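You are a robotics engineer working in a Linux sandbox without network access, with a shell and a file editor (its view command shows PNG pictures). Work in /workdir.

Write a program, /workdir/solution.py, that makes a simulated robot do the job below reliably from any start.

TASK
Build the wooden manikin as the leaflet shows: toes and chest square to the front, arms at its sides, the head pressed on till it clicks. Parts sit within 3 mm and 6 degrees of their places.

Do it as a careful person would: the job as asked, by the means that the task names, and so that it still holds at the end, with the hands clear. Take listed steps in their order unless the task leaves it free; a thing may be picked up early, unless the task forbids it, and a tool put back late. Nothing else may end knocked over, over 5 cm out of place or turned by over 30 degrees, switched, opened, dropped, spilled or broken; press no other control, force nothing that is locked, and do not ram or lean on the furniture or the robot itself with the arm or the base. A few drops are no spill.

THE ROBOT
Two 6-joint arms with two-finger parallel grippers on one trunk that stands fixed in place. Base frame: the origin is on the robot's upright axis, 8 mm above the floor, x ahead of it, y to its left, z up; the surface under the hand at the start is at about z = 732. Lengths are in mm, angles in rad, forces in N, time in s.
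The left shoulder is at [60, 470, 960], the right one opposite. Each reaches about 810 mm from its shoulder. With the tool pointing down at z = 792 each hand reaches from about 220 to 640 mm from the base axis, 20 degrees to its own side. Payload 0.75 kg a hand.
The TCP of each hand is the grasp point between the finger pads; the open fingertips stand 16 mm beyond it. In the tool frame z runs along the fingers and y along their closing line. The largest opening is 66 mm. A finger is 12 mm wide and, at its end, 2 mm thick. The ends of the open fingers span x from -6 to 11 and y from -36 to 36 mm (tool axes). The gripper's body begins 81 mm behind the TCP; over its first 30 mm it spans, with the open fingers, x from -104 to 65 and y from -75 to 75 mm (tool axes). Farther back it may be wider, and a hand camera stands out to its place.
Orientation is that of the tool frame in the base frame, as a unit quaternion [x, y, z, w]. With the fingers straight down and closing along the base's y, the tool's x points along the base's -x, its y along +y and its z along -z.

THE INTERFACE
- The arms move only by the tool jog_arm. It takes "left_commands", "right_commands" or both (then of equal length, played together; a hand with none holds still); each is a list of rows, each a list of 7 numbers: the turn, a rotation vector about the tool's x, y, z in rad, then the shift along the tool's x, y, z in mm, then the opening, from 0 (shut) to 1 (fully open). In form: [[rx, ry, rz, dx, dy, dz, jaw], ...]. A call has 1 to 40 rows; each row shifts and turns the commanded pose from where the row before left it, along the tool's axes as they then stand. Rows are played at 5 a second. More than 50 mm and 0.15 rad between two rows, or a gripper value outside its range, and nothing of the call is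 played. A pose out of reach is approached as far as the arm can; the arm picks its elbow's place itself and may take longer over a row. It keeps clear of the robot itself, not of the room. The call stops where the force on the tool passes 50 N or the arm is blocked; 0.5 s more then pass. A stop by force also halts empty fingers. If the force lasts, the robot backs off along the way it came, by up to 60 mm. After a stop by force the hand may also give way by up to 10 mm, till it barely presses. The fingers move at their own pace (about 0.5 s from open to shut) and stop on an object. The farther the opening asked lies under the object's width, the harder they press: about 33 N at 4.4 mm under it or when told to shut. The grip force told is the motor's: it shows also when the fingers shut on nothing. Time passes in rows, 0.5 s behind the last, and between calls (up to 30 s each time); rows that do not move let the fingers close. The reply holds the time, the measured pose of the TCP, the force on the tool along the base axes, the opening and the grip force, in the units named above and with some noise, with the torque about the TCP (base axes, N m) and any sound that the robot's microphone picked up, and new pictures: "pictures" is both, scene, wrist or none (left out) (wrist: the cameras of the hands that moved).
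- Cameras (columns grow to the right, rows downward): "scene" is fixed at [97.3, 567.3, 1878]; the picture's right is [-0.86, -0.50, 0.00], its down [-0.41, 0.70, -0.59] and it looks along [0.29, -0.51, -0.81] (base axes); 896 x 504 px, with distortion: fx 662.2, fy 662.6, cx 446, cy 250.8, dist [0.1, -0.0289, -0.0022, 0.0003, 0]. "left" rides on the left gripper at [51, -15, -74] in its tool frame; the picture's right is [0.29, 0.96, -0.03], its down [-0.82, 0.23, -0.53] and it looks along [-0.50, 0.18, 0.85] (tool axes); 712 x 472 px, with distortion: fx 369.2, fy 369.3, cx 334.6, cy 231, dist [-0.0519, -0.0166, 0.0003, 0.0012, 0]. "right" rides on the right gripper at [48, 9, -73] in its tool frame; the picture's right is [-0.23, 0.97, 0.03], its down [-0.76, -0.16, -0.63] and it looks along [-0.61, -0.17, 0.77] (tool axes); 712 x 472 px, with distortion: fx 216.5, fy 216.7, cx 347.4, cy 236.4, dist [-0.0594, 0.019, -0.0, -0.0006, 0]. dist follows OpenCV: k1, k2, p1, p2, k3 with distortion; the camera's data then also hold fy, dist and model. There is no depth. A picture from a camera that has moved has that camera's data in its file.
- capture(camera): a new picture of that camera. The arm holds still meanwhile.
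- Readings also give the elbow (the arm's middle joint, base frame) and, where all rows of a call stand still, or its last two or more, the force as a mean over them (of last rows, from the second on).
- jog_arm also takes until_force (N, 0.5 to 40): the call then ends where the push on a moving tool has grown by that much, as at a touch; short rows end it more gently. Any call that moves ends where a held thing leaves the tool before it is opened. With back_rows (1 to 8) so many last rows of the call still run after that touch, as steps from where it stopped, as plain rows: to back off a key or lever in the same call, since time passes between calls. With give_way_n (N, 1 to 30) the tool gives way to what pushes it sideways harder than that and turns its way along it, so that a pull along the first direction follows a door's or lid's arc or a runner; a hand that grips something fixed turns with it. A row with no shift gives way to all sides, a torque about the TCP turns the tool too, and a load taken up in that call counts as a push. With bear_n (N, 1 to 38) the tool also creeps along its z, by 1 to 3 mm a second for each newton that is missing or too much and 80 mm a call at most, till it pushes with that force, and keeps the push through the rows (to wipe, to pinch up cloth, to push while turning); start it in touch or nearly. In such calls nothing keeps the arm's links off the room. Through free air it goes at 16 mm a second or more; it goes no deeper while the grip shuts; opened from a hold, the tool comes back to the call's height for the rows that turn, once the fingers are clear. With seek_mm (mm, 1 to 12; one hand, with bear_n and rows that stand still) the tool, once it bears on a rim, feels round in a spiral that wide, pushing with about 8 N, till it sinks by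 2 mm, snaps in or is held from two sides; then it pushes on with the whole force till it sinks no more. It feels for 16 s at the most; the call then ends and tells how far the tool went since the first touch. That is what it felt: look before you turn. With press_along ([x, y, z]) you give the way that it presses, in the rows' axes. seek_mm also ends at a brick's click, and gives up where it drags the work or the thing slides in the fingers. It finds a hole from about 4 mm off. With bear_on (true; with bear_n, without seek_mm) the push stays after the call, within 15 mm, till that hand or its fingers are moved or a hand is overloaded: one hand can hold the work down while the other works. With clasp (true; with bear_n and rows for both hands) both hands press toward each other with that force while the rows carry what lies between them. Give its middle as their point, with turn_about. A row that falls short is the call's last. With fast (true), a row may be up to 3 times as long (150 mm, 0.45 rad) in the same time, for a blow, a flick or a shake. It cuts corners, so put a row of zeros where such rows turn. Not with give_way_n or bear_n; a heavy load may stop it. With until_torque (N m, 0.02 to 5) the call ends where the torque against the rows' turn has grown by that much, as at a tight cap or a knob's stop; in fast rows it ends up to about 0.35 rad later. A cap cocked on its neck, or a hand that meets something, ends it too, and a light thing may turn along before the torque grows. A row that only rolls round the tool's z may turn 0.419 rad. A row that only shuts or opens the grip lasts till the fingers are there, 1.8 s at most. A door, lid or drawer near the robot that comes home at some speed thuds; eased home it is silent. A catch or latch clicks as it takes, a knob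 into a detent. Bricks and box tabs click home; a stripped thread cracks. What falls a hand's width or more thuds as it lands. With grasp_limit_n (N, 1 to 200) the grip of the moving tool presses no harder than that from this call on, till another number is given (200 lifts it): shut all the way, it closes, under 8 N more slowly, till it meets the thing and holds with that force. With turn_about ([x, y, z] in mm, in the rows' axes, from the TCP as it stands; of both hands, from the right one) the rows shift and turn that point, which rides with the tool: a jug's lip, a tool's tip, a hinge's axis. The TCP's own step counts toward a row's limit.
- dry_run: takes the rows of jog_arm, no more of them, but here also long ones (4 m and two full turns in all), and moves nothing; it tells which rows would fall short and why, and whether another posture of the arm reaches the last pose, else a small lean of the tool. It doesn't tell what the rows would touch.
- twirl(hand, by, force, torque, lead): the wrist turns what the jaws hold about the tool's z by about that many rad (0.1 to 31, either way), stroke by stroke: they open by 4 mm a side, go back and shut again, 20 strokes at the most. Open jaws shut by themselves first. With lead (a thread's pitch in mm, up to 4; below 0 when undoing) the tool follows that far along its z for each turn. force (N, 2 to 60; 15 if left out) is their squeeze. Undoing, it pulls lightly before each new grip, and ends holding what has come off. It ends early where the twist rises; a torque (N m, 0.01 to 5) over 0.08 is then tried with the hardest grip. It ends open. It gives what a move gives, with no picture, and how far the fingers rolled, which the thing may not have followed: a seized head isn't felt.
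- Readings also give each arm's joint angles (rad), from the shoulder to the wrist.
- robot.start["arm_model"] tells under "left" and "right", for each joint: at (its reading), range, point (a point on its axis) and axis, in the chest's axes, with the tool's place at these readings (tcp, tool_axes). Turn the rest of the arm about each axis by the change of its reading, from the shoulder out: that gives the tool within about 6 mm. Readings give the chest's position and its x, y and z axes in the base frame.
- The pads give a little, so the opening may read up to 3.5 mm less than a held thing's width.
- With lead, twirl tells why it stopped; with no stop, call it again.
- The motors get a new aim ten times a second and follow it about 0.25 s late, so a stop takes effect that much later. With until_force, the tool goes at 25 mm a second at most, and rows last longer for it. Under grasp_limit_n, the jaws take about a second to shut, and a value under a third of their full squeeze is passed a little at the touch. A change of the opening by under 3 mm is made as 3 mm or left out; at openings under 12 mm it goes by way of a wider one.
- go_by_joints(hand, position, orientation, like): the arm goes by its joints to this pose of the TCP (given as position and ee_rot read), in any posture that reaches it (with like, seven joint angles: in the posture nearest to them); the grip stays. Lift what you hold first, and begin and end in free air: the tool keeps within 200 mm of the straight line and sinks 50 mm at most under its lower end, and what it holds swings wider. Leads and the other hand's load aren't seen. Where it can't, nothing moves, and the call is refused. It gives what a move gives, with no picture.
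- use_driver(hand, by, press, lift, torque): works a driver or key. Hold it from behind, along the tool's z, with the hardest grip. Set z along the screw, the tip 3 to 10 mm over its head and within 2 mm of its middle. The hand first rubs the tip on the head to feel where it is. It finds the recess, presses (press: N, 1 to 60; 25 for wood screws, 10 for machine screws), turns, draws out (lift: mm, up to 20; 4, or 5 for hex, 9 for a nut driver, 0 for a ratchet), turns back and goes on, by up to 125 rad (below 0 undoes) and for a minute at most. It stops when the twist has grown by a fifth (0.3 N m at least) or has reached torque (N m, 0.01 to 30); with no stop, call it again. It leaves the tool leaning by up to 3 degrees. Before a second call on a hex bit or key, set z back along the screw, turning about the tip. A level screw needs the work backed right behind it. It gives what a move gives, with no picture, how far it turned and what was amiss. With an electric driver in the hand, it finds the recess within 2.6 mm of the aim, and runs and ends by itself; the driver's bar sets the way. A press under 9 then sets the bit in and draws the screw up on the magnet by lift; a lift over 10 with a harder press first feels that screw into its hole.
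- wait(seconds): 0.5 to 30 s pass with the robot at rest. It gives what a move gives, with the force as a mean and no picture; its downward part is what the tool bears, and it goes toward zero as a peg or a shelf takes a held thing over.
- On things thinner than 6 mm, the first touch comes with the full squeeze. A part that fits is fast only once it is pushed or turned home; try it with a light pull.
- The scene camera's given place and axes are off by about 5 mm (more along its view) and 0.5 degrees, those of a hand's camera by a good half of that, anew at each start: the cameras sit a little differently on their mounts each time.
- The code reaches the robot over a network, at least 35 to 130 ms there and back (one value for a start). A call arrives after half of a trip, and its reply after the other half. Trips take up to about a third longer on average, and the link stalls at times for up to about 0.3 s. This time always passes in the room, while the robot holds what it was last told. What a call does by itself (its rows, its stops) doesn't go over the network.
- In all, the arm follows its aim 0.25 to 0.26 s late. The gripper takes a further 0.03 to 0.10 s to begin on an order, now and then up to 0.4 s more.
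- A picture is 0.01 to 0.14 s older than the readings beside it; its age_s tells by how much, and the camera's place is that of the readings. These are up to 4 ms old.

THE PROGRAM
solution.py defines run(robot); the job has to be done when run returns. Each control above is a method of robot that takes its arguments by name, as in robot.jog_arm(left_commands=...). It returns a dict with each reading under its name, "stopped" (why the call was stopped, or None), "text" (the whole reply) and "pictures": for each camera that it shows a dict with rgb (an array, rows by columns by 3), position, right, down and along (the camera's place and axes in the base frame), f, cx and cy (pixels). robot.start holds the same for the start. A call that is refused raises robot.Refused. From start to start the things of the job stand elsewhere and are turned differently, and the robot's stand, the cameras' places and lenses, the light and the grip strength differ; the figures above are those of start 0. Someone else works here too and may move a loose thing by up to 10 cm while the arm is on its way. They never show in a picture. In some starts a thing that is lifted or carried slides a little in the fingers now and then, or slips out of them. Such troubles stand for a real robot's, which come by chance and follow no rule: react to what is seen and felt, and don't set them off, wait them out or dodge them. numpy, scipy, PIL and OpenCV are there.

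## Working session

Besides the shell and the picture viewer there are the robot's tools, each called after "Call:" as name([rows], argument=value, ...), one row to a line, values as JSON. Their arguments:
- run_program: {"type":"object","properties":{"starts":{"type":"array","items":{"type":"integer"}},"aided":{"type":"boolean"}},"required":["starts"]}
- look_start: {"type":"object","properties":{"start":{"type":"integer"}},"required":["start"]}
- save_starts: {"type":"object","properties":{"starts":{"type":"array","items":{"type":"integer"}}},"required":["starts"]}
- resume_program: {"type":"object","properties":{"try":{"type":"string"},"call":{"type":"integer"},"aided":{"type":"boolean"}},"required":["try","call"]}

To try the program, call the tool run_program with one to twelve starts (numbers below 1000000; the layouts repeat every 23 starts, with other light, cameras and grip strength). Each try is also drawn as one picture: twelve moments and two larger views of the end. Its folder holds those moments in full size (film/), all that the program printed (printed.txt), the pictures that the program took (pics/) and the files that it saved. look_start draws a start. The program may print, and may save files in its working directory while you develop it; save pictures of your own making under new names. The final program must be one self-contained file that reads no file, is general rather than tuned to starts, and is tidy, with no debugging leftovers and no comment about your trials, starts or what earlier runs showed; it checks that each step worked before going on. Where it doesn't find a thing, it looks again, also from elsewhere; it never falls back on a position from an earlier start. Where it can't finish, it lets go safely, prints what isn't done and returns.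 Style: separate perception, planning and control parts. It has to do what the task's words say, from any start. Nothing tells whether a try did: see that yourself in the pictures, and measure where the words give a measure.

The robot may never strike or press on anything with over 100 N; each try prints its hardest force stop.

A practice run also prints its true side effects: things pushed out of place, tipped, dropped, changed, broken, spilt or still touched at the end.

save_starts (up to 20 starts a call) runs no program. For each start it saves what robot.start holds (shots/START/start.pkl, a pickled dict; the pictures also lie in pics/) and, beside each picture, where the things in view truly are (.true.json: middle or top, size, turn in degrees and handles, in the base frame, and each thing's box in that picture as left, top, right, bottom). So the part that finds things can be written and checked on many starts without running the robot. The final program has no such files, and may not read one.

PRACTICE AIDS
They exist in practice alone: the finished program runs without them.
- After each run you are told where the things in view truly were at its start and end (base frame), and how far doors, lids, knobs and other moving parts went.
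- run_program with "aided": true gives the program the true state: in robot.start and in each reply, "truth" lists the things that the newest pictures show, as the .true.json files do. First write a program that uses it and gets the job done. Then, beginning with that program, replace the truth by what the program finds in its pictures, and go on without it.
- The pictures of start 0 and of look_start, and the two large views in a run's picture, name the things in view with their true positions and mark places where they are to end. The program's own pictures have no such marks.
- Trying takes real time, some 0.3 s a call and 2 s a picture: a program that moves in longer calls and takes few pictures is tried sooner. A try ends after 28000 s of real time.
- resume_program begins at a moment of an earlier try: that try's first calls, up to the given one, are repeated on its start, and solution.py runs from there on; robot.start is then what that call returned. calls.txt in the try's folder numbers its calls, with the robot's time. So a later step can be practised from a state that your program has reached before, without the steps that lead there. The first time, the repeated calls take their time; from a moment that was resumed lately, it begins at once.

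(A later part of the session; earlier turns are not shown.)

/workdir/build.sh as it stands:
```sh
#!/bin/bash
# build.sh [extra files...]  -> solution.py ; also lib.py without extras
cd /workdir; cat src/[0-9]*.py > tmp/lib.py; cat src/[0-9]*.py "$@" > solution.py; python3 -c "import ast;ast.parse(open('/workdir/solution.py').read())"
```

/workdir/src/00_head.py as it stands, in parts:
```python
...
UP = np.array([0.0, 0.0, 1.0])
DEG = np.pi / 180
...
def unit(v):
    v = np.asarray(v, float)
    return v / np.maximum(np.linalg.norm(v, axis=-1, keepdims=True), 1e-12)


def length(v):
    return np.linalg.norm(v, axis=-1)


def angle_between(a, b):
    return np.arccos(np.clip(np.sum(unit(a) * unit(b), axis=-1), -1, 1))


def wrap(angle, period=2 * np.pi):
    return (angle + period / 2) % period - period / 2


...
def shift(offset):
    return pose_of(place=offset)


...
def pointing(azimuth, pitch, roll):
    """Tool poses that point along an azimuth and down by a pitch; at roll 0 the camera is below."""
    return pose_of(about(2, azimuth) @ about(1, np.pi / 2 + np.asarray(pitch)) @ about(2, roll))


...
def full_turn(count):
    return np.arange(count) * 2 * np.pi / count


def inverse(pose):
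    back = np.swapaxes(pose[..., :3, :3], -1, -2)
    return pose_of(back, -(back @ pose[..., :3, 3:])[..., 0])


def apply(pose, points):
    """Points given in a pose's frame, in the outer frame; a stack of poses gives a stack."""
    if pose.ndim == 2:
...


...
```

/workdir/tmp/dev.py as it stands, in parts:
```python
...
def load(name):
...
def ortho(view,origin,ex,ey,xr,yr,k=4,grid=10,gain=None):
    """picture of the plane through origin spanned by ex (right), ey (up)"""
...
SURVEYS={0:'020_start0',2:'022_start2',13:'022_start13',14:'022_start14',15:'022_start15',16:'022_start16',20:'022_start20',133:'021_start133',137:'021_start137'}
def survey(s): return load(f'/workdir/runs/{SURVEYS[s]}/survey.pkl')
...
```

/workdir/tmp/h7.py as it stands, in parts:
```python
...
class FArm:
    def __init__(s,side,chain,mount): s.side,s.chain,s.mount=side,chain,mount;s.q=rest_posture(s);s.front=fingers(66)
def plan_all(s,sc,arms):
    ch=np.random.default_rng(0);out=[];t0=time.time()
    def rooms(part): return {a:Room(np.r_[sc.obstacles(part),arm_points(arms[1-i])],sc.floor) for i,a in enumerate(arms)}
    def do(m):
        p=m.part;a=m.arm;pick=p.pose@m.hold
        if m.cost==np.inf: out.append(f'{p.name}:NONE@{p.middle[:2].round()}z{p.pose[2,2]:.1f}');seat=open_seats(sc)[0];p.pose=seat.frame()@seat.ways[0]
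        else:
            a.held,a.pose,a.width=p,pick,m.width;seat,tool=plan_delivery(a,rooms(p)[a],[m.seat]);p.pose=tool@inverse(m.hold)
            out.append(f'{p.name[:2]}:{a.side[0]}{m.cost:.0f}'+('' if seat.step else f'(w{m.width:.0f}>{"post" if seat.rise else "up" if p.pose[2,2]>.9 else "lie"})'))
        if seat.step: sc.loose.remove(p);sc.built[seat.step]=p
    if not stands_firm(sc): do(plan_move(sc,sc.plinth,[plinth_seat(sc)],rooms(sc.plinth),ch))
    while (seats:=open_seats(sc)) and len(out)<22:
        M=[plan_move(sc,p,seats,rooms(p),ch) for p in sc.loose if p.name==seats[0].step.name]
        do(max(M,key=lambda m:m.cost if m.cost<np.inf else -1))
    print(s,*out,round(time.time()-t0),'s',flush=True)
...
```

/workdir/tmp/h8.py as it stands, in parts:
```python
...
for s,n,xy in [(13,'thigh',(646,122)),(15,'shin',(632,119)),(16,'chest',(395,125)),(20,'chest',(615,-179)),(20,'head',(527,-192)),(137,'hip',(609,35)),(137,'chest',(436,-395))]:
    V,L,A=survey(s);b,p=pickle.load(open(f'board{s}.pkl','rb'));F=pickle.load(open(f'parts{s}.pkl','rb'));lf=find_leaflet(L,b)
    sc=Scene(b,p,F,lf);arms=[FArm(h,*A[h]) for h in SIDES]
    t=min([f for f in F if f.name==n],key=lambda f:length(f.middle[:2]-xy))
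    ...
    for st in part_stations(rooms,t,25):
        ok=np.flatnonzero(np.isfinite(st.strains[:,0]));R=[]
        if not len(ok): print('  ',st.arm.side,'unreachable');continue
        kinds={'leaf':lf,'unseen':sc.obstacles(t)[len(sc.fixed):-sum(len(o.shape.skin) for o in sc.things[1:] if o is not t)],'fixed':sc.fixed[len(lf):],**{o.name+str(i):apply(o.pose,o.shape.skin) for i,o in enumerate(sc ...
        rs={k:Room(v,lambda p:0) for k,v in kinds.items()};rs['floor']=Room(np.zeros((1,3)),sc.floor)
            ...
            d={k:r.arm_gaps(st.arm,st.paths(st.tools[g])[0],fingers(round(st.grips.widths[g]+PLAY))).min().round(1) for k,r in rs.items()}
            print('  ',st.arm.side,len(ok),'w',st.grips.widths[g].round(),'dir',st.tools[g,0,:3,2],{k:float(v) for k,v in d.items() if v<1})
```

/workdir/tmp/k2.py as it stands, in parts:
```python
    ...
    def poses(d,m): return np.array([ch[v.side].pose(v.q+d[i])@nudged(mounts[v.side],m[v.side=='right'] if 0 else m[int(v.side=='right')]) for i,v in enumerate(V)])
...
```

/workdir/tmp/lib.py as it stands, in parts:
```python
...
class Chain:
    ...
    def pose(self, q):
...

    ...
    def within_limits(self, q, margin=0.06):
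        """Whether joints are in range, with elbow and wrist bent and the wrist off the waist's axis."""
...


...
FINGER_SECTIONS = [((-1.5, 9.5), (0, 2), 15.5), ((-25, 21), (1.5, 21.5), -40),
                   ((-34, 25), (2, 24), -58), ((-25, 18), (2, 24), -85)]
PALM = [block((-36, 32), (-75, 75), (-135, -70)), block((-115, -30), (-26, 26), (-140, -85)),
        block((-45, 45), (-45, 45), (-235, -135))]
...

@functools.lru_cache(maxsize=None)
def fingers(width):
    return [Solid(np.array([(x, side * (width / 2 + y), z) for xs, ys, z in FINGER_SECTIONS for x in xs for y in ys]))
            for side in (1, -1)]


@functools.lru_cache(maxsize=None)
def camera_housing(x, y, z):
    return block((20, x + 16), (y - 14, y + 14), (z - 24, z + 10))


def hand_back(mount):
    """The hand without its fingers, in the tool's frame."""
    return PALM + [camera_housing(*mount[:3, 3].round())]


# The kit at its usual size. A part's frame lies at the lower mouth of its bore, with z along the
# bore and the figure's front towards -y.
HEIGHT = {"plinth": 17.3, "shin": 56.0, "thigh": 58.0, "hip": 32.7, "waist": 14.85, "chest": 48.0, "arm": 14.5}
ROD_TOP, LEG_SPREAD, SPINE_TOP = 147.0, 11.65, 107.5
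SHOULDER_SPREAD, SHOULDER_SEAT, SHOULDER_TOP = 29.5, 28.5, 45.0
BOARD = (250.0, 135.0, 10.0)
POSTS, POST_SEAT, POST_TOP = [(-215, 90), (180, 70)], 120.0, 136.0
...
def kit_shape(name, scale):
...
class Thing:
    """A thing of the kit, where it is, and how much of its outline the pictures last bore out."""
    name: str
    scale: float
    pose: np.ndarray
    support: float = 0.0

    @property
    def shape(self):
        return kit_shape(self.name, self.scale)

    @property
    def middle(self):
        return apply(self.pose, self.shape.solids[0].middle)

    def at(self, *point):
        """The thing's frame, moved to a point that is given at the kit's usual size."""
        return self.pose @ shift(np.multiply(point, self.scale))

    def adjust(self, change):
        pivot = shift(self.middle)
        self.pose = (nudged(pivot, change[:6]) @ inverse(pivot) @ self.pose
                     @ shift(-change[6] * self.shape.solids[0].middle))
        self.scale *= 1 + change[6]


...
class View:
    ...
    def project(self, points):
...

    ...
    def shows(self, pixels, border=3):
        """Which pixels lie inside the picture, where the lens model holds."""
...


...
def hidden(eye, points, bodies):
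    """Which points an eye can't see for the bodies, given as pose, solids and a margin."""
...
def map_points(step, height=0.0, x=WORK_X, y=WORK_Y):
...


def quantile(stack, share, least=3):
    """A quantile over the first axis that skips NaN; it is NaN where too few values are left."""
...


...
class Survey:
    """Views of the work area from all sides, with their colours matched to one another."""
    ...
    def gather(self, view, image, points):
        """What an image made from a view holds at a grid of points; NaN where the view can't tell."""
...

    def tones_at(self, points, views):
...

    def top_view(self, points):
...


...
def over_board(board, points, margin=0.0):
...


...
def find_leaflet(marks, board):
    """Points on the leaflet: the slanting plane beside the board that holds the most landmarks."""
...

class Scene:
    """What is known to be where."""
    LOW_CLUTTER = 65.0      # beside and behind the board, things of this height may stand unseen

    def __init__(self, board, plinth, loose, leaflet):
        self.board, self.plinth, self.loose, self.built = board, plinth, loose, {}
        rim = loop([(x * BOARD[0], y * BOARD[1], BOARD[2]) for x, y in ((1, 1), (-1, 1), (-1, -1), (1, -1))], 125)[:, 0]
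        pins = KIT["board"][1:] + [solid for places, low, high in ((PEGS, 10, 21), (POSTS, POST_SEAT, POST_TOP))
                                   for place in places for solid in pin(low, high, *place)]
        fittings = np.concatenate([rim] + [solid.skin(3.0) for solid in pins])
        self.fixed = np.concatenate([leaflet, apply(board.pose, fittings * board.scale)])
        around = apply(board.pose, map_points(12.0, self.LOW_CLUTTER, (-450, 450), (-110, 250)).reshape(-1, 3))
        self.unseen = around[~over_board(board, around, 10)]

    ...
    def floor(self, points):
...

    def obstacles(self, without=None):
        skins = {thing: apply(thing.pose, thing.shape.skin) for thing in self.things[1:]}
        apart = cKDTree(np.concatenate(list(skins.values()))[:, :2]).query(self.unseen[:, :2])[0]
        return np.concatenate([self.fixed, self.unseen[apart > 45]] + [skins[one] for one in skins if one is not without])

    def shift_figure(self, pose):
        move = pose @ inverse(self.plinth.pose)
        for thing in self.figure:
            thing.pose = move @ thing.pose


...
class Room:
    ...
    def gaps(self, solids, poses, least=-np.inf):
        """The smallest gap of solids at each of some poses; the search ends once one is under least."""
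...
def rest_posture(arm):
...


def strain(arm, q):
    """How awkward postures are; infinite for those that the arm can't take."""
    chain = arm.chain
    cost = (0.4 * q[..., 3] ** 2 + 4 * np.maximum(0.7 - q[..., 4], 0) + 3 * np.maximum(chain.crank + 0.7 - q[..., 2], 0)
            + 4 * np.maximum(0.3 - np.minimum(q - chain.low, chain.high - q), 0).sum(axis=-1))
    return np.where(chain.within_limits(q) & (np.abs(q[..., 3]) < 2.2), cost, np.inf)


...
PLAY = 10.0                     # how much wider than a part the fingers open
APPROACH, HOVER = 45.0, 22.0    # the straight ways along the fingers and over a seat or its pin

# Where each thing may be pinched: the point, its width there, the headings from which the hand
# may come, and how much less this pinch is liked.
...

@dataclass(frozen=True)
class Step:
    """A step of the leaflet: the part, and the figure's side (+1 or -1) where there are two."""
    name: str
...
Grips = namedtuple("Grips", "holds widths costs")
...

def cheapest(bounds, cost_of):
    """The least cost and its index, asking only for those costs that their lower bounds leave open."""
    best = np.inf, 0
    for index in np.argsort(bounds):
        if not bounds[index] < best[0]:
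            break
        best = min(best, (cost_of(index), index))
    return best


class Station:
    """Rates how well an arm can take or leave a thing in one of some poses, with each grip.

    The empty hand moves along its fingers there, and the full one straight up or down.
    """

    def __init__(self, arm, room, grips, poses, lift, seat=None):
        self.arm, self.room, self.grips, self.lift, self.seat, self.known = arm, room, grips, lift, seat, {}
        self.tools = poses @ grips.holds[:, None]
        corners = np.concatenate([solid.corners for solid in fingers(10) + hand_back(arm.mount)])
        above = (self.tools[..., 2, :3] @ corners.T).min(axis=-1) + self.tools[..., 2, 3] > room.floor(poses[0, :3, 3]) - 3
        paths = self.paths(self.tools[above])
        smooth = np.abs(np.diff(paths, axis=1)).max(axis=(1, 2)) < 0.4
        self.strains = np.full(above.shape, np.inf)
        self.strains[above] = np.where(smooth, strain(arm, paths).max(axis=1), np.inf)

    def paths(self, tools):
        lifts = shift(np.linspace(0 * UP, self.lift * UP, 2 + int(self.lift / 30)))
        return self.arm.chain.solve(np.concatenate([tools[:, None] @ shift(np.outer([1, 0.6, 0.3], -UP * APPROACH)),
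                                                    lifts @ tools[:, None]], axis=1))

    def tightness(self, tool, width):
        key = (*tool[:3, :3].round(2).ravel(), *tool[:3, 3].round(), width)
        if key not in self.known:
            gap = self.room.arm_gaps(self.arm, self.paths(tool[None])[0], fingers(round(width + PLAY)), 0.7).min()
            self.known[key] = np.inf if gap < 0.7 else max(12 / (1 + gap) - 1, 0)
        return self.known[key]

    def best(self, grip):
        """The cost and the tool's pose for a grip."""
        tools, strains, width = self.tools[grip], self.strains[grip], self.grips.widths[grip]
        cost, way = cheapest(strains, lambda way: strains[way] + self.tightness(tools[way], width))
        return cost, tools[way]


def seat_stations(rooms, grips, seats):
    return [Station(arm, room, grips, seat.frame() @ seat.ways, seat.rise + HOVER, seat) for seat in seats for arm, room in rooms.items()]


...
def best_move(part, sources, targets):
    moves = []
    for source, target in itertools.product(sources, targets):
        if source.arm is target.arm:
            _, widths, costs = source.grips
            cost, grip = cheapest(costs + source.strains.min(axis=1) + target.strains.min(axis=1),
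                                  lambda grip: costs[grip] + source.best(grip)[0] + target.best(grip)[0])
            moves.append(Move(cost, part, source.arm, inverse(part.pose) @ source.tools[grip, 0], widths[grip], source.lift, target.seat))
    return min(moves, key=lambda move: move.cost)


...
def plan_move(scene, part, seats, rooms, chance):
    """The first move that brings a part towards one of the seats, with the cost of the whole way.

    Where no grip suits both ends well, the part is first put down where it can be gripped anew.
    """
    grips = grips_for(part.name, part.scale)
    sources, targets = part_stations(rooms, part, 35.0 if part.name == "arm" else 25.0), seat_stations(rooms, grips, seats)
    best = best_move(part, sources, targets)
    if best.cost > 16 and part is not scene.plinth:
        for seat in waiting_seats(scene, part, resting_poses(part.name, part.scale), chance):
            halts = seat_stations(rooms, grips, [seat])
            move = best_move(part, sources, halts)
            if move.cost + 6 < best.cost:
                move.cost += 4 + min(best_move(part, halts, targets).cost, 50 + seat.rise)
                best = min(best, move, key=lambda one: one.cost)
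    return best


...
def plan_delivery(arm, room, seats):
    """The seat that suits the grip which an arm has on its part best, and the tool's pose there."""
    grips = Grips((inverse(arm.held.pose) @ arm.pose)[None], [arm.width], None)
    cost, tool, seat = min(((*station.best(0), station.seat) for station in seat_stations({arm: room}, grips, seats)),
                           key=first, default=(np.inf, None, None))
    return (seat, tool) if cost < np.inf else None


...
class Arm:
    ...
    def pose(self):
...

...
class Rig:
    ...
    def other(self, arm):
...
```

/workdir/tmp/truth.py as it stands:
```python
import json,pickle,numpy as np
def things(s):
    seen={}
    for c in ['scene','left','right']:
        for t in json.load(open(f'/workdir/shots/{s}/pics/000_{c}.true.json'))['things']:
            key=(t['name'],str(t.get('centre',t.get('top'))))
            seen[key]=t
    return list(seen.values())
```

View /workdir/tmp/m1.png

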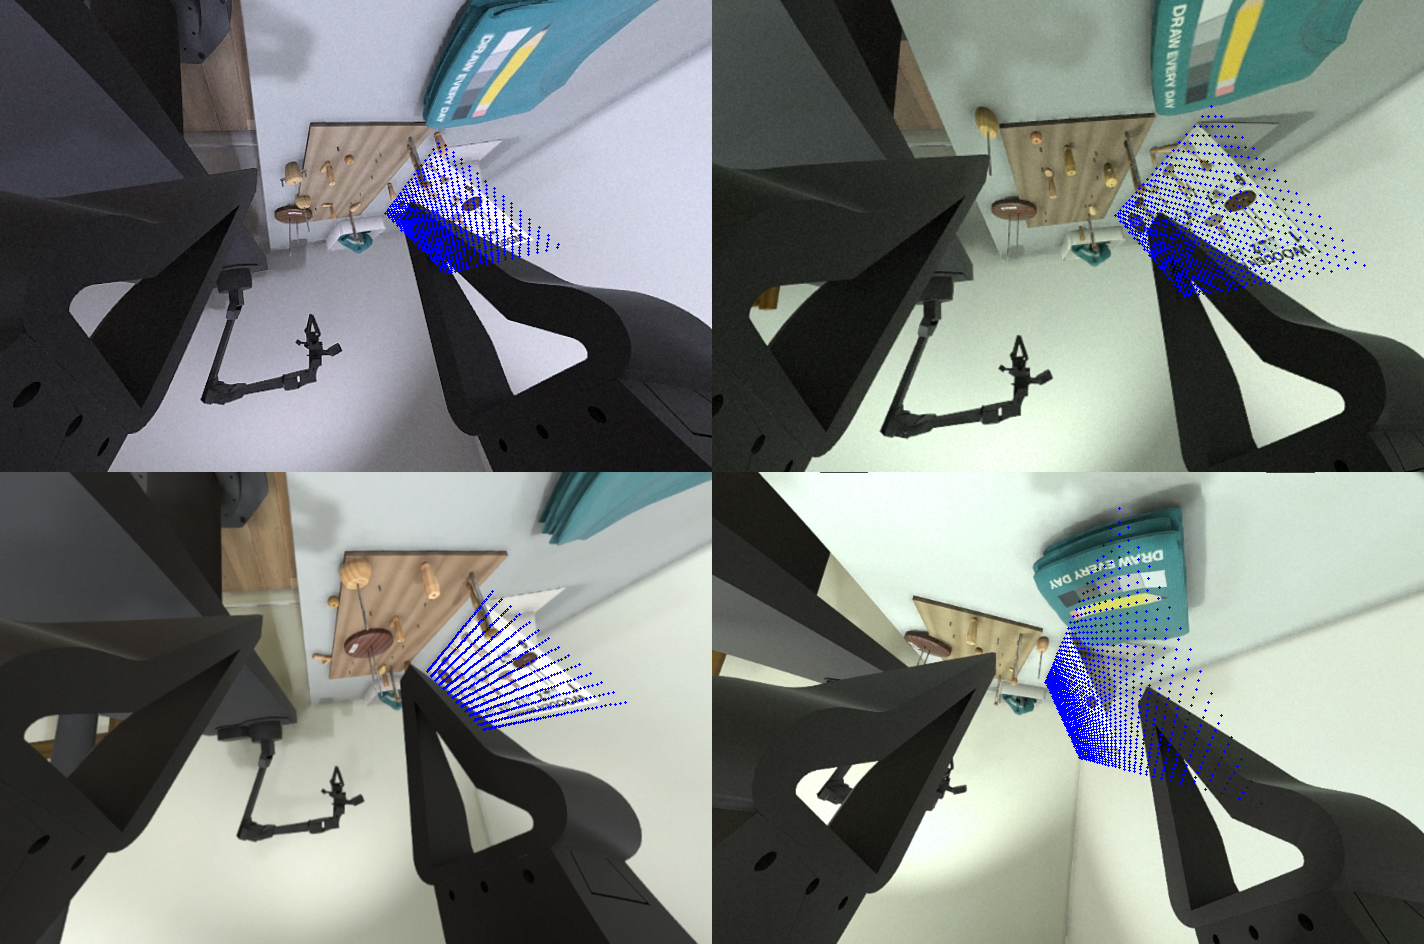

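```bash
cd /workdir/tmp && cat > h9.py <<'EOF'
from dev import *
ims=[];ms=[]
for s in (0,13,14,15,20,137):
    V,L,A=survey(s);b,p=pickle.load(open(f'board{s}.pkl','rb'));S=Survey(V)
    P=map_points(4.,b.pose[2,3]+20);T=S.top_view(P)
    ring=over_board(b,P,90)&~over_board(b,P,10);tab=np.nanmedian(T[ring],0)
    g=np.nan_to_num(T-tab)
    im=np.clip(128+g*[300,300,400],0,255).astype(np.uint8)
    st=S.tones_at(P,V)-tab;d=length(st*[1/.2,1/.12,1/.12]);m=np.nan_to_num(quantile(d,.5))
    ims.append(im[::-1,::-1]);ms.append(cv2.cvtColor(np.clip(m*128,0,255).astype(np.uint8),cv2.COLOR_GRAY2BGR)[::-1,::-1])
cv2.imwrite('m1.png',np.vstack([np.hstack(ims),np.hstack(ms)]))
from truth import things
for s in range(23): print(s,[(t['name'],t.get('size')) for t in things(s) if not any(k in t['name'] for k in('manikin','block','ball'))],end='; ')
EOF
timeout 200 python3 h9.py
```

```text
0 []; 1 [('teal t-shirt', None), ('shirt basket', [277.0, 202.0, 58.0])]; 2 [('folded teal t-shirt', None), ('folded teal t-shirt', None)]; 3 [('teal t-shirt', None), ('folded teal t-shirt', None), ('shirt basket', [259.0, 205.0, 60.0]), ('folded teal t-shirt', None)]; 4 [('teal t-shirt', None), ('shirt basket', [246.0, 231.0, 61.0])]; 5 [('teal t-shirt', None), ('shirt basket', [245.0, 202.0, 63.0])]; 6 []; 7 [('red tape gun', [307.0, 125.0, 58.0]), ('brown carton back bottom flap', None)]; 8 [('folded teal t-shirt', None)]; 9 [('folded teal t-shirt', None), ('teal t-shirt', None), ('folded teal t-shirt', None)]; 10 []; 11 [('teal t-shirt', None), ('shirt basket', [246.0, 224.0, 59.0])]; 12 []; 13 [('folded teal t-shirt', None), ('folded teal t-shirt', None), ('teal t-shirt', None)]; 14 []; 15 [('folded teal t-shirt', None), ('folded teal t-shirt', None)]; 16 [('teal t-shirt', None), ('shirt basket',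 [271.0, 203.0, 65.0])]; 17 []; 18 [('brown carton right bottom flap', None), ('red tape gun', [307.0, 125.0, 58.0]), ('brown carton back bottom flap', None), ('brown carton right wall', None)]; 19 [('folded teal t-shirt', None), ('folded teal t-shirt', None)]; 20 [('folded teal t-shirt', None), ('folded teal t-shirt', None), ('folded teal t-shirt', None)]; 21 []; 22 [('folded teal t-shirt', None), ('folded teal t-shirt', None)]; 
```

View /workdir/tmp/m1.png

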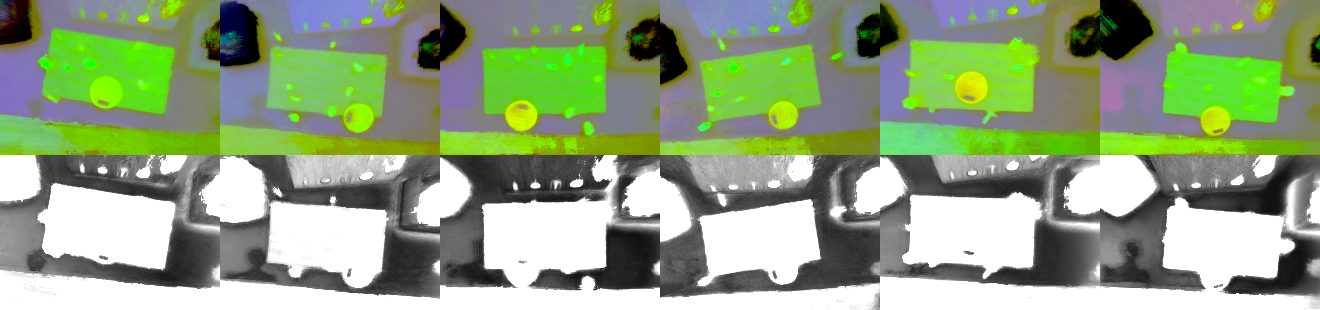

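```bash
cd /workdir/tmp && python3 -c "
import cv2,numpy as np
ims=[cv2.resize(cv2.imread(f'../shots/{s}/pics/000_scene.png')[:,60:700],None,fx=.55,fy=.55,interpolation=cv2.INTER_AREA) for s in (7,18,6,10,12,17)]
cv2.imwrite('m1.png',np.vstack([np.hstack(ims[:3]),np.hstack(ims[3:])]))"
```

```text
(no output)
```

View /workdir/tmp/m1.png

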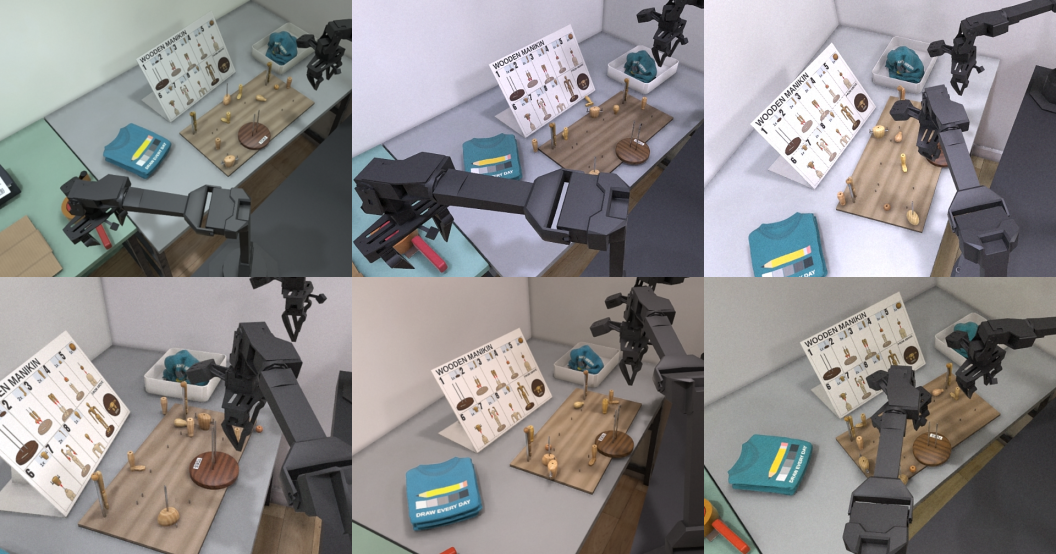

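```bash
cd /workdir && cat > tmp/ed.py <<'EOF'
import glob
def sub(f,a,b,n=1):
    f=glob.glob(f'/workdir/src/{f}*')[0] if f[0]!='/' else f
    s=open(f).read();assert a in s,(f,a);open(f,'w').write(s.replace(a,b,n))
def between(f,a,b,new):
    f=glob.glob(f'/workdir/src/{f}*')[0] if f[0]!='/' else f
    s=open(f).read();i=s.index(a);j=s.index(b,i) if b else len(s);open(f,'w').write(s[:i]+new+s[j:])
EOF
cd tmp && python3 - <<'EOF'
from ed import *
between('42','# Where each thing may be pinched','\n\n@dataclass(frozen','''# Where each thing may be pinched: the point, the headings from which the hand may come, and how
# much less this pinch is liked.
ALONG_X, ALONG_Y, ALL_ROUND = full_turn(2), full_turn(2) + np.pi / 2, full_turn(24)
PINCHES = {
    "plinth": [((0, 0, 70), ALONG_Y, 0), ((0, 0, 130), ALONG_Y, 0)],
    "shin": [((0, 0, 40), ALL_ROUND, 0), ((0, 0, 49), ALL_ROUND, 1.5), ((0, 0, 30), ALL_ROUND, 1.5)],
    "thigh": [((0, 0, 46), ALL_ROUND, 0), ((0, 0, 33), ALL_ROUND, 1.5)],
    "hip": [((0, 0, 10), ALONG_X, 0), ((0, 0, 10), ALL_ROUND, 1.5), ((0, 0, 17), ALL_ROUND, 3), ((0, 0, 50), full_turn(12), 12)],
    "waist": [((0, 0, 8.5), ALL_ROUND, 0)],
    "chest": [((0, 0, 38), ALL_ROUND, 0), ((0, 0, 13), ALL_ROUND, 4)],
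    "arm": [((12.6, 0, -7), ALL_ROUND, 0), ((0, 0, 7.25), ALL_ROUND, 0.5), ((13.6, 0, -22), ALL_ROUND, 2)],
    "head": [((0, 0, 30), ALL_ROUND, 0)],
}
''')
between('42','@functools.lru_cache(maxsize=None)\ndef grips_for','def cheapest','''@functools.lru_cache(maxsize=None)
def grips_for(name, scale):
    """The ways to hold a thing: tool poses in its frame, widths and costs.

    A grip counts if both fingers first meet the thing near the pinch, about opposite each other.
    """
    found, skin = [], np.concatenate([solid.skin(1.2) for solid in kit_shape(name, scale).solids])
    rolls = np.add.outer(ALONG_X, [0, -0.3, 0.3] if name == "head" else [0]).ravel()
    for point, headings, cost in PINCHES[name]:
        for azimuth, pitch, roll, depth in itertools.product(headings, np.arange(-50, 91, 10) * DEG, rolls, (5, 11)):
            hold = shift(np.multiply(point, scale)) @ pointing(azimuth, pitch, roll) @ shift([-4, 0, -depth])
            points = apply(inverse(hold), skin)
            between = points[between_fingers(points)]
            low, high = between[:, 1].min(), between[:, 1].max()
            touches = np.array([between[np.abs(between[:, 1] - y) < 0.25].mean(axis=0) for y in (low, high)])
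            slant = angle_between(touches[1] - touches[0], [0, 1, 0]) + abs(wrap(roll, np.pi))
            if length(touches[:, ::2] - [4, depth]).max() < 11 and slant < 0.5 and points[:, 2].min() > -65:
                found.append((hold @ shift([0, (low + high) / 2, 0]), high - low, cost + 0.15 * (depth - 5) + 25 * slant ** 2))
    return Grips(*map(np.array, zip(*found)))


''')
sub('20','''@functools.lru_cache(maxsize=None)
def camera_housing''','''def between_fingers(points):
    """Which points, given in the tool's frame, closing fingers would meet."""
    spans, _, heights = (np.array(column[::-1]) for column in zip(*FINGER_SECTIONS))
    low, high = (np.interp(points[:, 2], heights, edge) for edge in spans.T)
    return (points[:, 0] > low) & (points[:, 0] < high) & (points[:, 2] < heights[-1])


@functools.lru_cache(maxsize=None)
def camera_housing''')
between('42','        corners = np.concatenate([solid.corners for solid in fingers(10)','    def paths','''        self.strains = np.full(self.tools.shape[:2], np.inf)
        corners = np.concatenate([solid.corners for solid in fingers(10) + hand_back(arm.mount)])
        self.unrated = (self.tools[..., 2, :3] @ corners.T).min(axis=-1) + self.tools[..., 2, 3] > room.floor(poses[0, :3, 3]) - 11

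    def bounds(self, wanted):
        """The least strain with each of the wanted grips."""
        fresh = self.unrated & wanted[:, None]
        paths = self.paths(self.tools[fresh])
        smooth = np.abs(np.diff(paths, axis=1)).max(axis=(1, 2)) < 0.4
        self.strains[fresh], self.unrated[fresh] = np.where(smooth, strain(self.arm, paths).max(axis=1), np.inf), False
        return self.strains.min(axis=1)

''')
sub('42','''            cost, grip = cheapest(costs + source.strains.min(axis=1) + target.strains.min(axis=1),
                                  lambda grip: costs[grip] + source.best(grip)[0] + target.best(grip)[0])
''','''            bounds = costs + source.bounds(costs < np.inf)
            cost, grip = cheapest(bounds + target.bounds(bounds < np.inf), lambda grip: costs[grip] + source.cost_with(target, grip))
''')
sub('42','''        return cost, tools[way]
''','''        return cost, tools[way]

    def cost_with(self, other, grip):
        cost = self.best(grip)[0]
        return cost + other.best(grip)[0] if cost < np.inf else cost
''')
sub('42','*tool[:3, 3].round(), width)','*tool[:3, 3].round(), round(width))')
sub('42','50 + seat.rise','NO_WAY_YET - seat.rise')
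sub('42','APPROACH, HOVER =','NO_WAY_YET = 80.0               # the cost of the rest of a way that is not known yet\nAPPROACH, HOVER =')
sub('34','class Scene:','''def find_clutter(survey, board, things):
    """Points a hand's width over whatever else lies beside the board and is unlike the table."""
    points = map_points(4.0, board.pose[2, 3] + 20)
    stack = survey.tones_at(points, survey.views)
    table = np.nanmedian(stack[:, over_board(board, points, 90) & ~over_board(board, points, 10)], axis=(0, 1))
    odd = ~(quantile(length((stack - table) / [0.2, 0.12, 0.12]), 0.5) < 0.9)
    odd &= ~over_board(board, points, 25) & (apply(inverse(board.pose), points)[..., 1] > -110)
    odd &= cKDTree(np.concatenate([apply(one.pose, one.shape.skin) for one in things])[:, :2]).query(points[..., :2])[0] > 40
    return points[ndimage.binary_dilation(ndimage.binary_opening(odd), iterations=3)][::3] + 45 * UP


class Scene:''')
between('34','    LOW_CLUTTER','    def __init__(self, board, plinth','\n')
sub('34','loose, leaflet):','loose, surroundings):');sub('34','np.concatenate([leaflet, apply','np.concatenate([surroundings, apply')
between('34','        around = apply(board.pose, map_points(12.0','\n    @property\n    def figure','')
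between('34','        skins = {thing','\n    def shift_figure','''        return np.concatenate([self.fixed] + [apply(one.pose, one.shape.skin) for one in self.figure + self.loose if one is not without])
''')
sub('/workdir/tmp/h7.py','m.cost if m.cost<np.inf else -1','m.cost if m.cost<60 else -m.cost')
sub('/workdir/tmp/h7.py','find_leaflet(L,b)','np.r_[find_leaflet(L,b),find_clutter(Survey(V),b,[p]+F)]')
between('/workdir/tmp/h8.py',"'unseen':","'fixed'","'clut':cl,")
sub('/workdir/tmp/h8.py',"sc=Scene(b,p,F,lf)","cl=find_clutter(Survey(V),b,[p]+F);sc=Scene(b,p,F,np.r_[lf,cl])");sub('/workdir/tmp/h8.py',"[len(lf):]","[len(lf)+len(cl):]")
EOF
../build.sh; python3 -c "
from dev import *
for n in PINCHES:
    t0=time.time();g=grips_for(n,1.);print(n,len(g.costs),np.percentile(g.widths,[0,50,100]),np.percentile(g.costs,[0,10,50,100]),round(time.time()-t0,1))
"; (timeout 500 python3 h7.py 0 2 13 14 15 > o1.txt 2>&1 &  timeout 500 python3 h7.py 16 20 133 137 > o2.txt 2>&1; wait); cat o1.txt o2.txt
```

```text
plinth 135 [26.77 26.89 26.9 ] [0.   0.   0.9  0.92] 0.2
shin 3915 [15.06 16.4  16.4 ] [0.   0.05 1.53 4.67] 0.6
thigh 2260 [19.63 21.2  21.2 ] [0.   0.01 0.92 2.62] 0.4
hip 2196 [ 3.34 34.71 47.68] [ 0.01  2.18  4.45 17.93] 0.7
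waist 1440 [21.5 21.5 21.5] [0.   0.   0.47 0.93] 0.2
chest 1316 [23.52 30.94 66.  ] [0.   0.9  3.25 8.45] 0.6
arm 1617 [11.12 16.81 25.68] [0.01 1.22 3.39 9.13] 0.7
head 4033 [25.46 25.6  25.98] [0.   0.01 3.73 7.15] 0.6
Traceback (most recent call last):
  File "/workdir/tmp/h7.py", line 22, in <module>
    plan_all(s,Scene(b,p,F,np.r_[find_leaflet(L,b),find_clutter(Survey(V),b,[p]+F)]),[FArm(h,*A[h]) for h in SIDES])
    ~~~~~~~~^^^^^^^^^^^^^^^^^^^^^^^^^^^^^^^^^^^^^^^^^^^^^^^^^^^^^^^^^^^^^^^^^^^^^^^^^^^^^^^^^^^^^^^^^^^^^^^^^^^^^^^^
  File "/workdir/tmp/h7.py", line 17, in plan_all
    do(max(M,key=lambda m:m.cost if m.cost<60 else -m.cost))
    ~~^^^^^^^^^^^^^^^^^^^^^^^^^^^^^^^^^^^^^^^^^^^^^^^^^^^^^^
  File "/workdir/tmp/h7.py", line 11, in do
    a.held,a.pose,a.width=p,pick,m.width;seat,tool=plan_delivery(a,rooms(p)[a],[m.seat]);p.pose=tool@inverse(m.hold)
                                         ^^^^^^^^^
TypeError: cannot unpack non-iterable NoneType object
Traceback (most recent call last):
  File "/workdir/tmp/h7.py", line 22, in <module>
    plan_all(s,Scene(b,p,F,np.r_[find_leaflet(L,b),find_clutter(Survey(V),b,[p]+F)]),[FArm(h,*A[h]) for h in SIDES])
    ~~~~~~~~^^^^^^^^^^^^^^^^^^^^^^^^^^^^^^^^^^^^^^^^^^^^^^^^^^^^^^^^^^^^^^^^^^^^^^^^^^^^^^^^^^^^^^^^^^^^^^^^^^^^^^^^
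  File "/workdir/tmp/h7.py", line 14, in plan_all
    if not stands_firm(sc): do(plan_move(sc,sc.plinth,[plinth_seat(sc)],rooms(sc.plinth),ch))
                            ~~^^^^^^^^^^^^^^^^^^^^^^^^^^^^^^^^^^^^^^^^^^^^^^^^^^^^^^^^^^^^^^^
  File "/workdir/tmp/h7.py", line 11, in do
    a.held,a.pose,a.width=p,pick,m.width;seat,tool=plan_delivery(a,rooms(p)[a],[m.seat]);p.pose=tool@inverse(m.hold)
                                         ^^^^^^^^^
TypeError: cannot unpack non-iterable NoneType object
```

```bash
cd /workdir/tmp && python3 - <<'EOF'
from ed import *
sub('40','def strain(arm, q):','def strain(arm, q, margin=0.06):')
sub('40','chain.within_limits(q) & (np.abs(q[..., 3]) < 2.2)','chain.within_limits(q, margin) & (np.abs(q[..., 3]) < 2.5 - 5 * margin)')
sub('42','''    The empty hand moves along its fingers there, and the full one straight up or down.
    """
''','''    The empty hand moves along its fingers there, and the full one straight up or down.
    """
    least_gap, joint_margin = 0.7, 0.06
''')
sub('42','strain(self.arm, paths).max','strain(self.arm, paths, self.joint_margin).max')
sub('42','PLAY)), 0.7).min()','PLAY)), self.least_gap).min()')
sub('42','np.inf if gap < 0.7 else max(12 / (1 + gap) - 1, 0)','np.inf if gap < self.least_gap else max(12 / (1 + gap) - 1, 0)')
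sub('42','and points[:, 2].min() > -65:','and points[:, 2].min() > -65 and high - low < 55:')
between('42','    cost, tool, seat = min(((*station.best',None,'''    options = []
    for station in seat_stations({arm: room}, grips, seats):
        station.least_gap, station.joint_margin = -0.6, 0.015
        station.bounds(np.array([True]))
        options.append((*station.best(0), station.seat))
    cost, tool, seat = min(options, key=first, default=(np.inf, None, None))
    return (seat, tool) if cost < np.inf else None


''')
EOF
../build.sh; (timeout 570 python3 h7.py 0 2 13 14 15 > o1.txt 2>&1 &  timeout 570 python3 h7.py 16 20 133 137 > o2.txt 2>&1; wait); cat o1.txt o2.txt | cut -c1-400
```

```text
0 sh:l3 sh:r3 th:l2 th:r0 hi:l6 wa:l6 ch:l5 ar:l9(w25>post) ar:l1 ar:r1 he:r0 9 s
2 pl:r0(w28>up) sh:r2 sh:r92(w17>lie) sh:l89(w17>lie) sh:l89(w17>lie) sh:l89(w17>lie) sh:l22(w16>up) sh:r9 th:l2 th:r0 hi:r5 wa:r3 ch:r3 ar:l17(w15>post) ar:l12 ar:r1 he:r0 22 s
13 pl:r0(w26>up) sh:r2 sh:r3 th:r1 thigh:NONE@[646. 122.]z1.0 hi:r4 wa:r9 ch:r0 ar:r1 ar:l70(w14>post) ar:l70(w14>post) ar:l70(w14>post) ar:l70(w14>post) ar:l70(w14>post) ar:l70(w14>post) ar:l70(w14>post) ar:l70(w14>post) ar:l70(w14>post) ar:l70(w14>post) ar:l70(w14>post) ar:l70(w14>post) ar:l70(w14>post) 31 s
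14 pl:l0(w27>up) sh:r4 sh:l5 th:r1 th:l1 hi:r5 wa:r4 ch:r1 ar:l3 ar:r4 he:r2 7 s
15 pl:r0(w25>up) sh:r2 shin:NONE@[632. 119.]z0.0 th:l2 th:r0 hi:l6 wa:l13(w20>up) wa:r4 ch:l8 ar:l18(w14>post) ar:l13 ar:r1 he:r5 29 s
16 pl:r0(w27>up) sh:r3 sh:r3 th:r0 th:r0 hi:r6 wa:r3 ch:l8 ar:r12 ar:r1 he:r0 11 s
20 sh:r5 sh:l2 th:l0 th:r1 hi:l4 wa:l13(w22>up) wa:r4 chest:NONE@[ 615. -179.]z1.0 ar:l7 ar:r10(w15>post) ar:r4 he:r5 11 s
133 pl:r0(w27>up) sh:r2 sh:r95(w16>lie) sh:r14(w16>up) sh:r2 th:l3 th:r0 hi:l5 wa:r4 ch:r0 ar:l11(w25>post) ar:l5 ar:r2 he:r0 17 s
137 pl:r0(w25>up) sh:r2 sh:r2 th:l0 th:r0 hip:NONE@[609.  35.]z1.0 wa:r4 ch:r92(w34>lie) ch:r91(w48>lie) ch:r92(w48>lie) ch:r92(w48>lie) ch:r91(w48>lie) ch:r91(w48>lie) ch:r92(w34>lie) ch:r92(w34>lie) ch:r91(w48>lie) ch:r91(w48>lie) ch:r91(w48>lie) ch:r91(w48>lie) ch:r91(w48>lie) ch:r91(w48>lie) ch:r91(w48>lie) 17 s
```

```bash
cd /workdir/tmp && python3 - <<'EOF'
from ed import *
f='/workdir/tmp/h8.py'
between(f,'[(13,',':\n    V,L',"[(13,'thigh',(646,122)),(13,'arm',(580,122)),(15,'shin',(632,119)),(20,'chest',(615,-179)),(137,'hip',(609,35))]")
sub(f,'ok=np.flatnonzero(np.isfinite(st.strains[:,0]))','ok=np.flatnonzero(np.isfinite(st.bounds(st.grips.costs<99)))')
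sub(f,"{k:float(v) for k,v in d.items() if v<1})","'x',st.tools[g,0,2,0].round(1),{k:float(v) for k,v in d.items() if v<1},[round(st.room.gaps([o],st.arm.chain.pose(st.paths(st.tools[g])[0])).min()) for o in fingers(round(st.grips.widths[g]+PLAY))+hand_back(st.arm.mount)])")
EOF
timeout 500 python3 h8.py; cat > h9.py <<'EOF'
from dev import *
ims=[]
for s,xy in ((13,(646,122)),(15,(632,119)),(20,(615,-179)),(137,(609,35))):
    V,L,A=survey(s);b,p=pickle.load(open(f'board{s}.pkl','rb'));F=pickle.load(open(f'parts{s}.pkl','rb'));S=Survey(V)
    c=np.array([xy[0]-40,xy[1]+40*np.sign(xy[1]),b.pose[2,3]+10]);P=map_points(1.,c[2],(c[0]-150,c[0]+150),(c[1]-160,c[1]+160))
    im=np.nan_to_num(quantile(np.array([S.gather(v,v.rgb,P) for v in V]),.5))[::-1,::-1,::-1].astype(np.uint8).copy()
    sc=Scene(b,p,F,np.zeros((0,3)))
    for pts,col in ((find_clutter(S,b,[p]+F),(0,0,255)),(sc.obstacles(),(255,0,0))):
        for q in pts: cv2.circle(im,(int(c[1]+160-q[1]),int(c[0]+150-q[0])),0,col,-1)
    ims.append(im[:300,:320])
cv2.imwrite('m1.png',np.hstack(ims))
EOF
timeout 200 python3 h9.py
```

```text
13 thigh x [ 1.   0.1 -0. ] z [0. 0. 1.] onboard [-206.    156.86   32.34]
   left 69 w 20.0 dir [ 0.94  0.02 -0.35] x -0.9 {'clut': -11.4, 'fixed': -8.2, 'arm7': -11.2} [3, 6, -11, -5, 22, 0]
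   left 69 w 20.0 dir [ 0.94  0.02 -0.35] x -0.9 {'clut': -11.4, 'fixed': -8.6, 'arm7': -11.2, 'floor': -10.5} [3, 6, -11, -9, 11, -11]
   left 69 w 20.0 dir [ 0.39 -0.66 -0.64] x -0.8 {'clut': -12.0, 'fixed': -6.8, 'arm7': -11.0} [-7, 8, -11, 25, 27, -12]
   right unreachable
13 arm x [-0.06 -1.   -0.06] z [-0.   -0.06  1.  ] onboard [-205.83   85.93  122.8 ]
   left 226 w 24.0 dir [ 0.97  0.2  -0.16] x -1.0 {} [10, 18, 30, 30, 30, 23]
   left 226 w 24.0 dir [ 0.85  0.2  -0.49] x 0.9 {} [18, 10, 30, 16, 30, 30]
   left 226 w 24.0 dir [ 0.98 -0.05 -0.18] x -1.0 {} [10, 18, 30, 30, 30, 30]
   right unreachable
15 shin x [ 0.38 -0.91 -0.17] z [0.92 0.38 0.04] onboard [-137.21  187.65    6.2 ]
   left 45 w 15.0 dir [ 0.48 -0.15 -0.87] x -0.4 {'fixed': -3.5, 'arm8': -6.4, 'floor': -3.5} [-4, 2, 6, 17, -6, 30]
   left 45 w 15.0 dir [ 0.41 -0.44 -0.8 ] x -0.2 {'clut': -9.8, 'arm8': -2.5, 'floor': -6.4} [-6, 9, -10, 10, 2, -2]
   left 45 w 15.0 dir [ 0.55 -0.36 -0.75] x -0.3 {'clut': -9.9, 'fixed': -5.3, 'arm8': -9.3, 'floor': -6.1} [-6, 3, -10, 18, -9, 2]
   right unreachable
20 chest x [-0.03 -1.   -0.01] z [ 0.   -0.01  1.  ] onboard [165.41 124.18  35.59]
   left unreachable
   right 69 w 29.0 dir [ 0.02  0.77 -0.64] x -0.8 {'clut': -1.4, 'arm9': 0.8} [3, 27, 1, 21, 30, -1]
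   right 69 w 29.0 dir [ 0.02  0.77 -0.64] x -0.8 {'clut': -1.4, 'arm9': -2.2} [3, 24, -2, 20, 30, -1]
   right 69 w 29.0 dir [ 0.02  0.65 -0.76] x -0.6 {'arm9': -5.9} [2, 26, -6, 19, 30, 9]
137 hip x [0.15 0.99 0.  ] z [-0.01 -0.    1.  ] onboard [-183.23  142.05   15.13]
   left 59 w 3.0 dir [ 0.32 -0.81 -0.5 ] x -0.9 {'clut': 0.9, 'arm8': 0.4} [25, 4, 0, 15, 17, 18]
   left 59 w 3.0 dir [ 0.32 -0.81 -0.5 ] x -0.9 {'clut': -1.7, 'fixed': 0.6, 'arm8': -2.9} [25, 5, -3, 11, 13, 16]
   left 59 w 3.0 dir [ 0.28 -0.71 -0.64] x 0.8 {'fixed': 0.8, 'arm8': -3.2} [5, 25, -3, 3, 30, 29]
   right unreachable
```

View /workdir/tmp/m1.png

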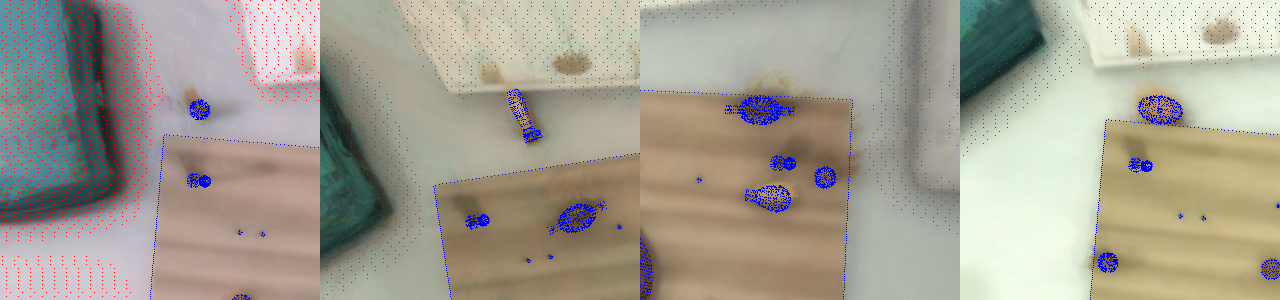

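```bash
cd /workdir/tmp && cat > h9.py <<'EOF'
from dev import *
for s in SURVEYS:
    V,L,A=survey(s);b,p=pickle.load(open(f'board{s}.pkl','rb'));l=apply(inverse(b.pose),L)
    print(s,[(m.sum(),np.percentile(l[m,2],[10,50,90,100]).round()) for m in ((l[:,0]<-290)&(l[:,2]>8)&(l[:,2]<150)&(l[:,1]>-100)&(l[:,1]<400),(l[:,0]>290)&(l[:,2]>8)&(l[:,2]<150)&(l[:,1]>-100)&(l[:,1]<400)) if m.sum()])
# hand pictures: other arm at rest
cands=[]
for s in (2,13,14,15,16,20):
    V,L,A=survey(s)
    class F: pass
    for v in V:
        a=F();a.chain,a.mount=A['left' if v.side=='right' else 'right'];T=a.chain.pose(rest_posture(a));c=apply(T,np.array([-10,0,-90.]))
        if v.shows(v.project(c),40) and not hidden(v.eye,apply(T,PALM[0].corners),v.hands).any(): cands.append((v,T,a.mount,c))
ims=[]
for ax in (0,1,1):
    v,T,m,c=e=max(cands,key=lambda e:abs(unit(e[0].eye-e[3])@e[1][:3,ax])**6*e[0].f/length(e[0].eye-e[3]));cands=[o for o in cands if o is not e]
    print(unit(v.eye-c)@T[:3,:3],length(v.eye-c))
    ims.append(ortho(v,T[:3,3],T[:3,1-ax],-T[:3,2],(-130,100),(-25,240),2,20,.6))
cv2.imwrite('m1.png',np.hstack(ims))
EOF
timeout 200 python3 h9.py
```

```text
0 [(np.int64(5), array([62., 70., 90., 90.]))]
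2 [(np.int64(35), array([52., 55., 58., 59.])), (np.int64(3), array([71., 84., 89., 90.]))]
13 [(np.int64(23), array([53., 55., 56., 57.])), (np.int64(5), array([61., 70., 86., 89.]))]
14 [(np.int64(6), array([52., 54., 57., 58.])), (np.int64(5), array([81., 86., 89., 89.]))]
15 [(np.int64(16), array([53., 56., 58., 59.])), (np.int64(2), array([58., 72., 87., 90.]))]
16 [(np.int64(32), array([52., 55., 57., 61.])), (np.int64(7), array([77., 84., 91., 92.]))]
20 [(np.int64(3), array([15., 25., 34., 36.])), (np.int64(3), array([61., 70., 82., 85.]))]
133 [(np.int64(9), array([53., 54., 57., 57.])), (np.int64(2), array([85., 86., 87., 88.]))]
137 [(np.int64(9), array([46., 55., 57., 58.])), (np.int64(14), array([ 61.,  83.,  90., 105.]))]
[0.3  0.94 0.17] 619.673860720363
[0.29 0.93 0.22] 611.1225057128324
[-0.21  0.95  0.23] 723.4993388926108
```

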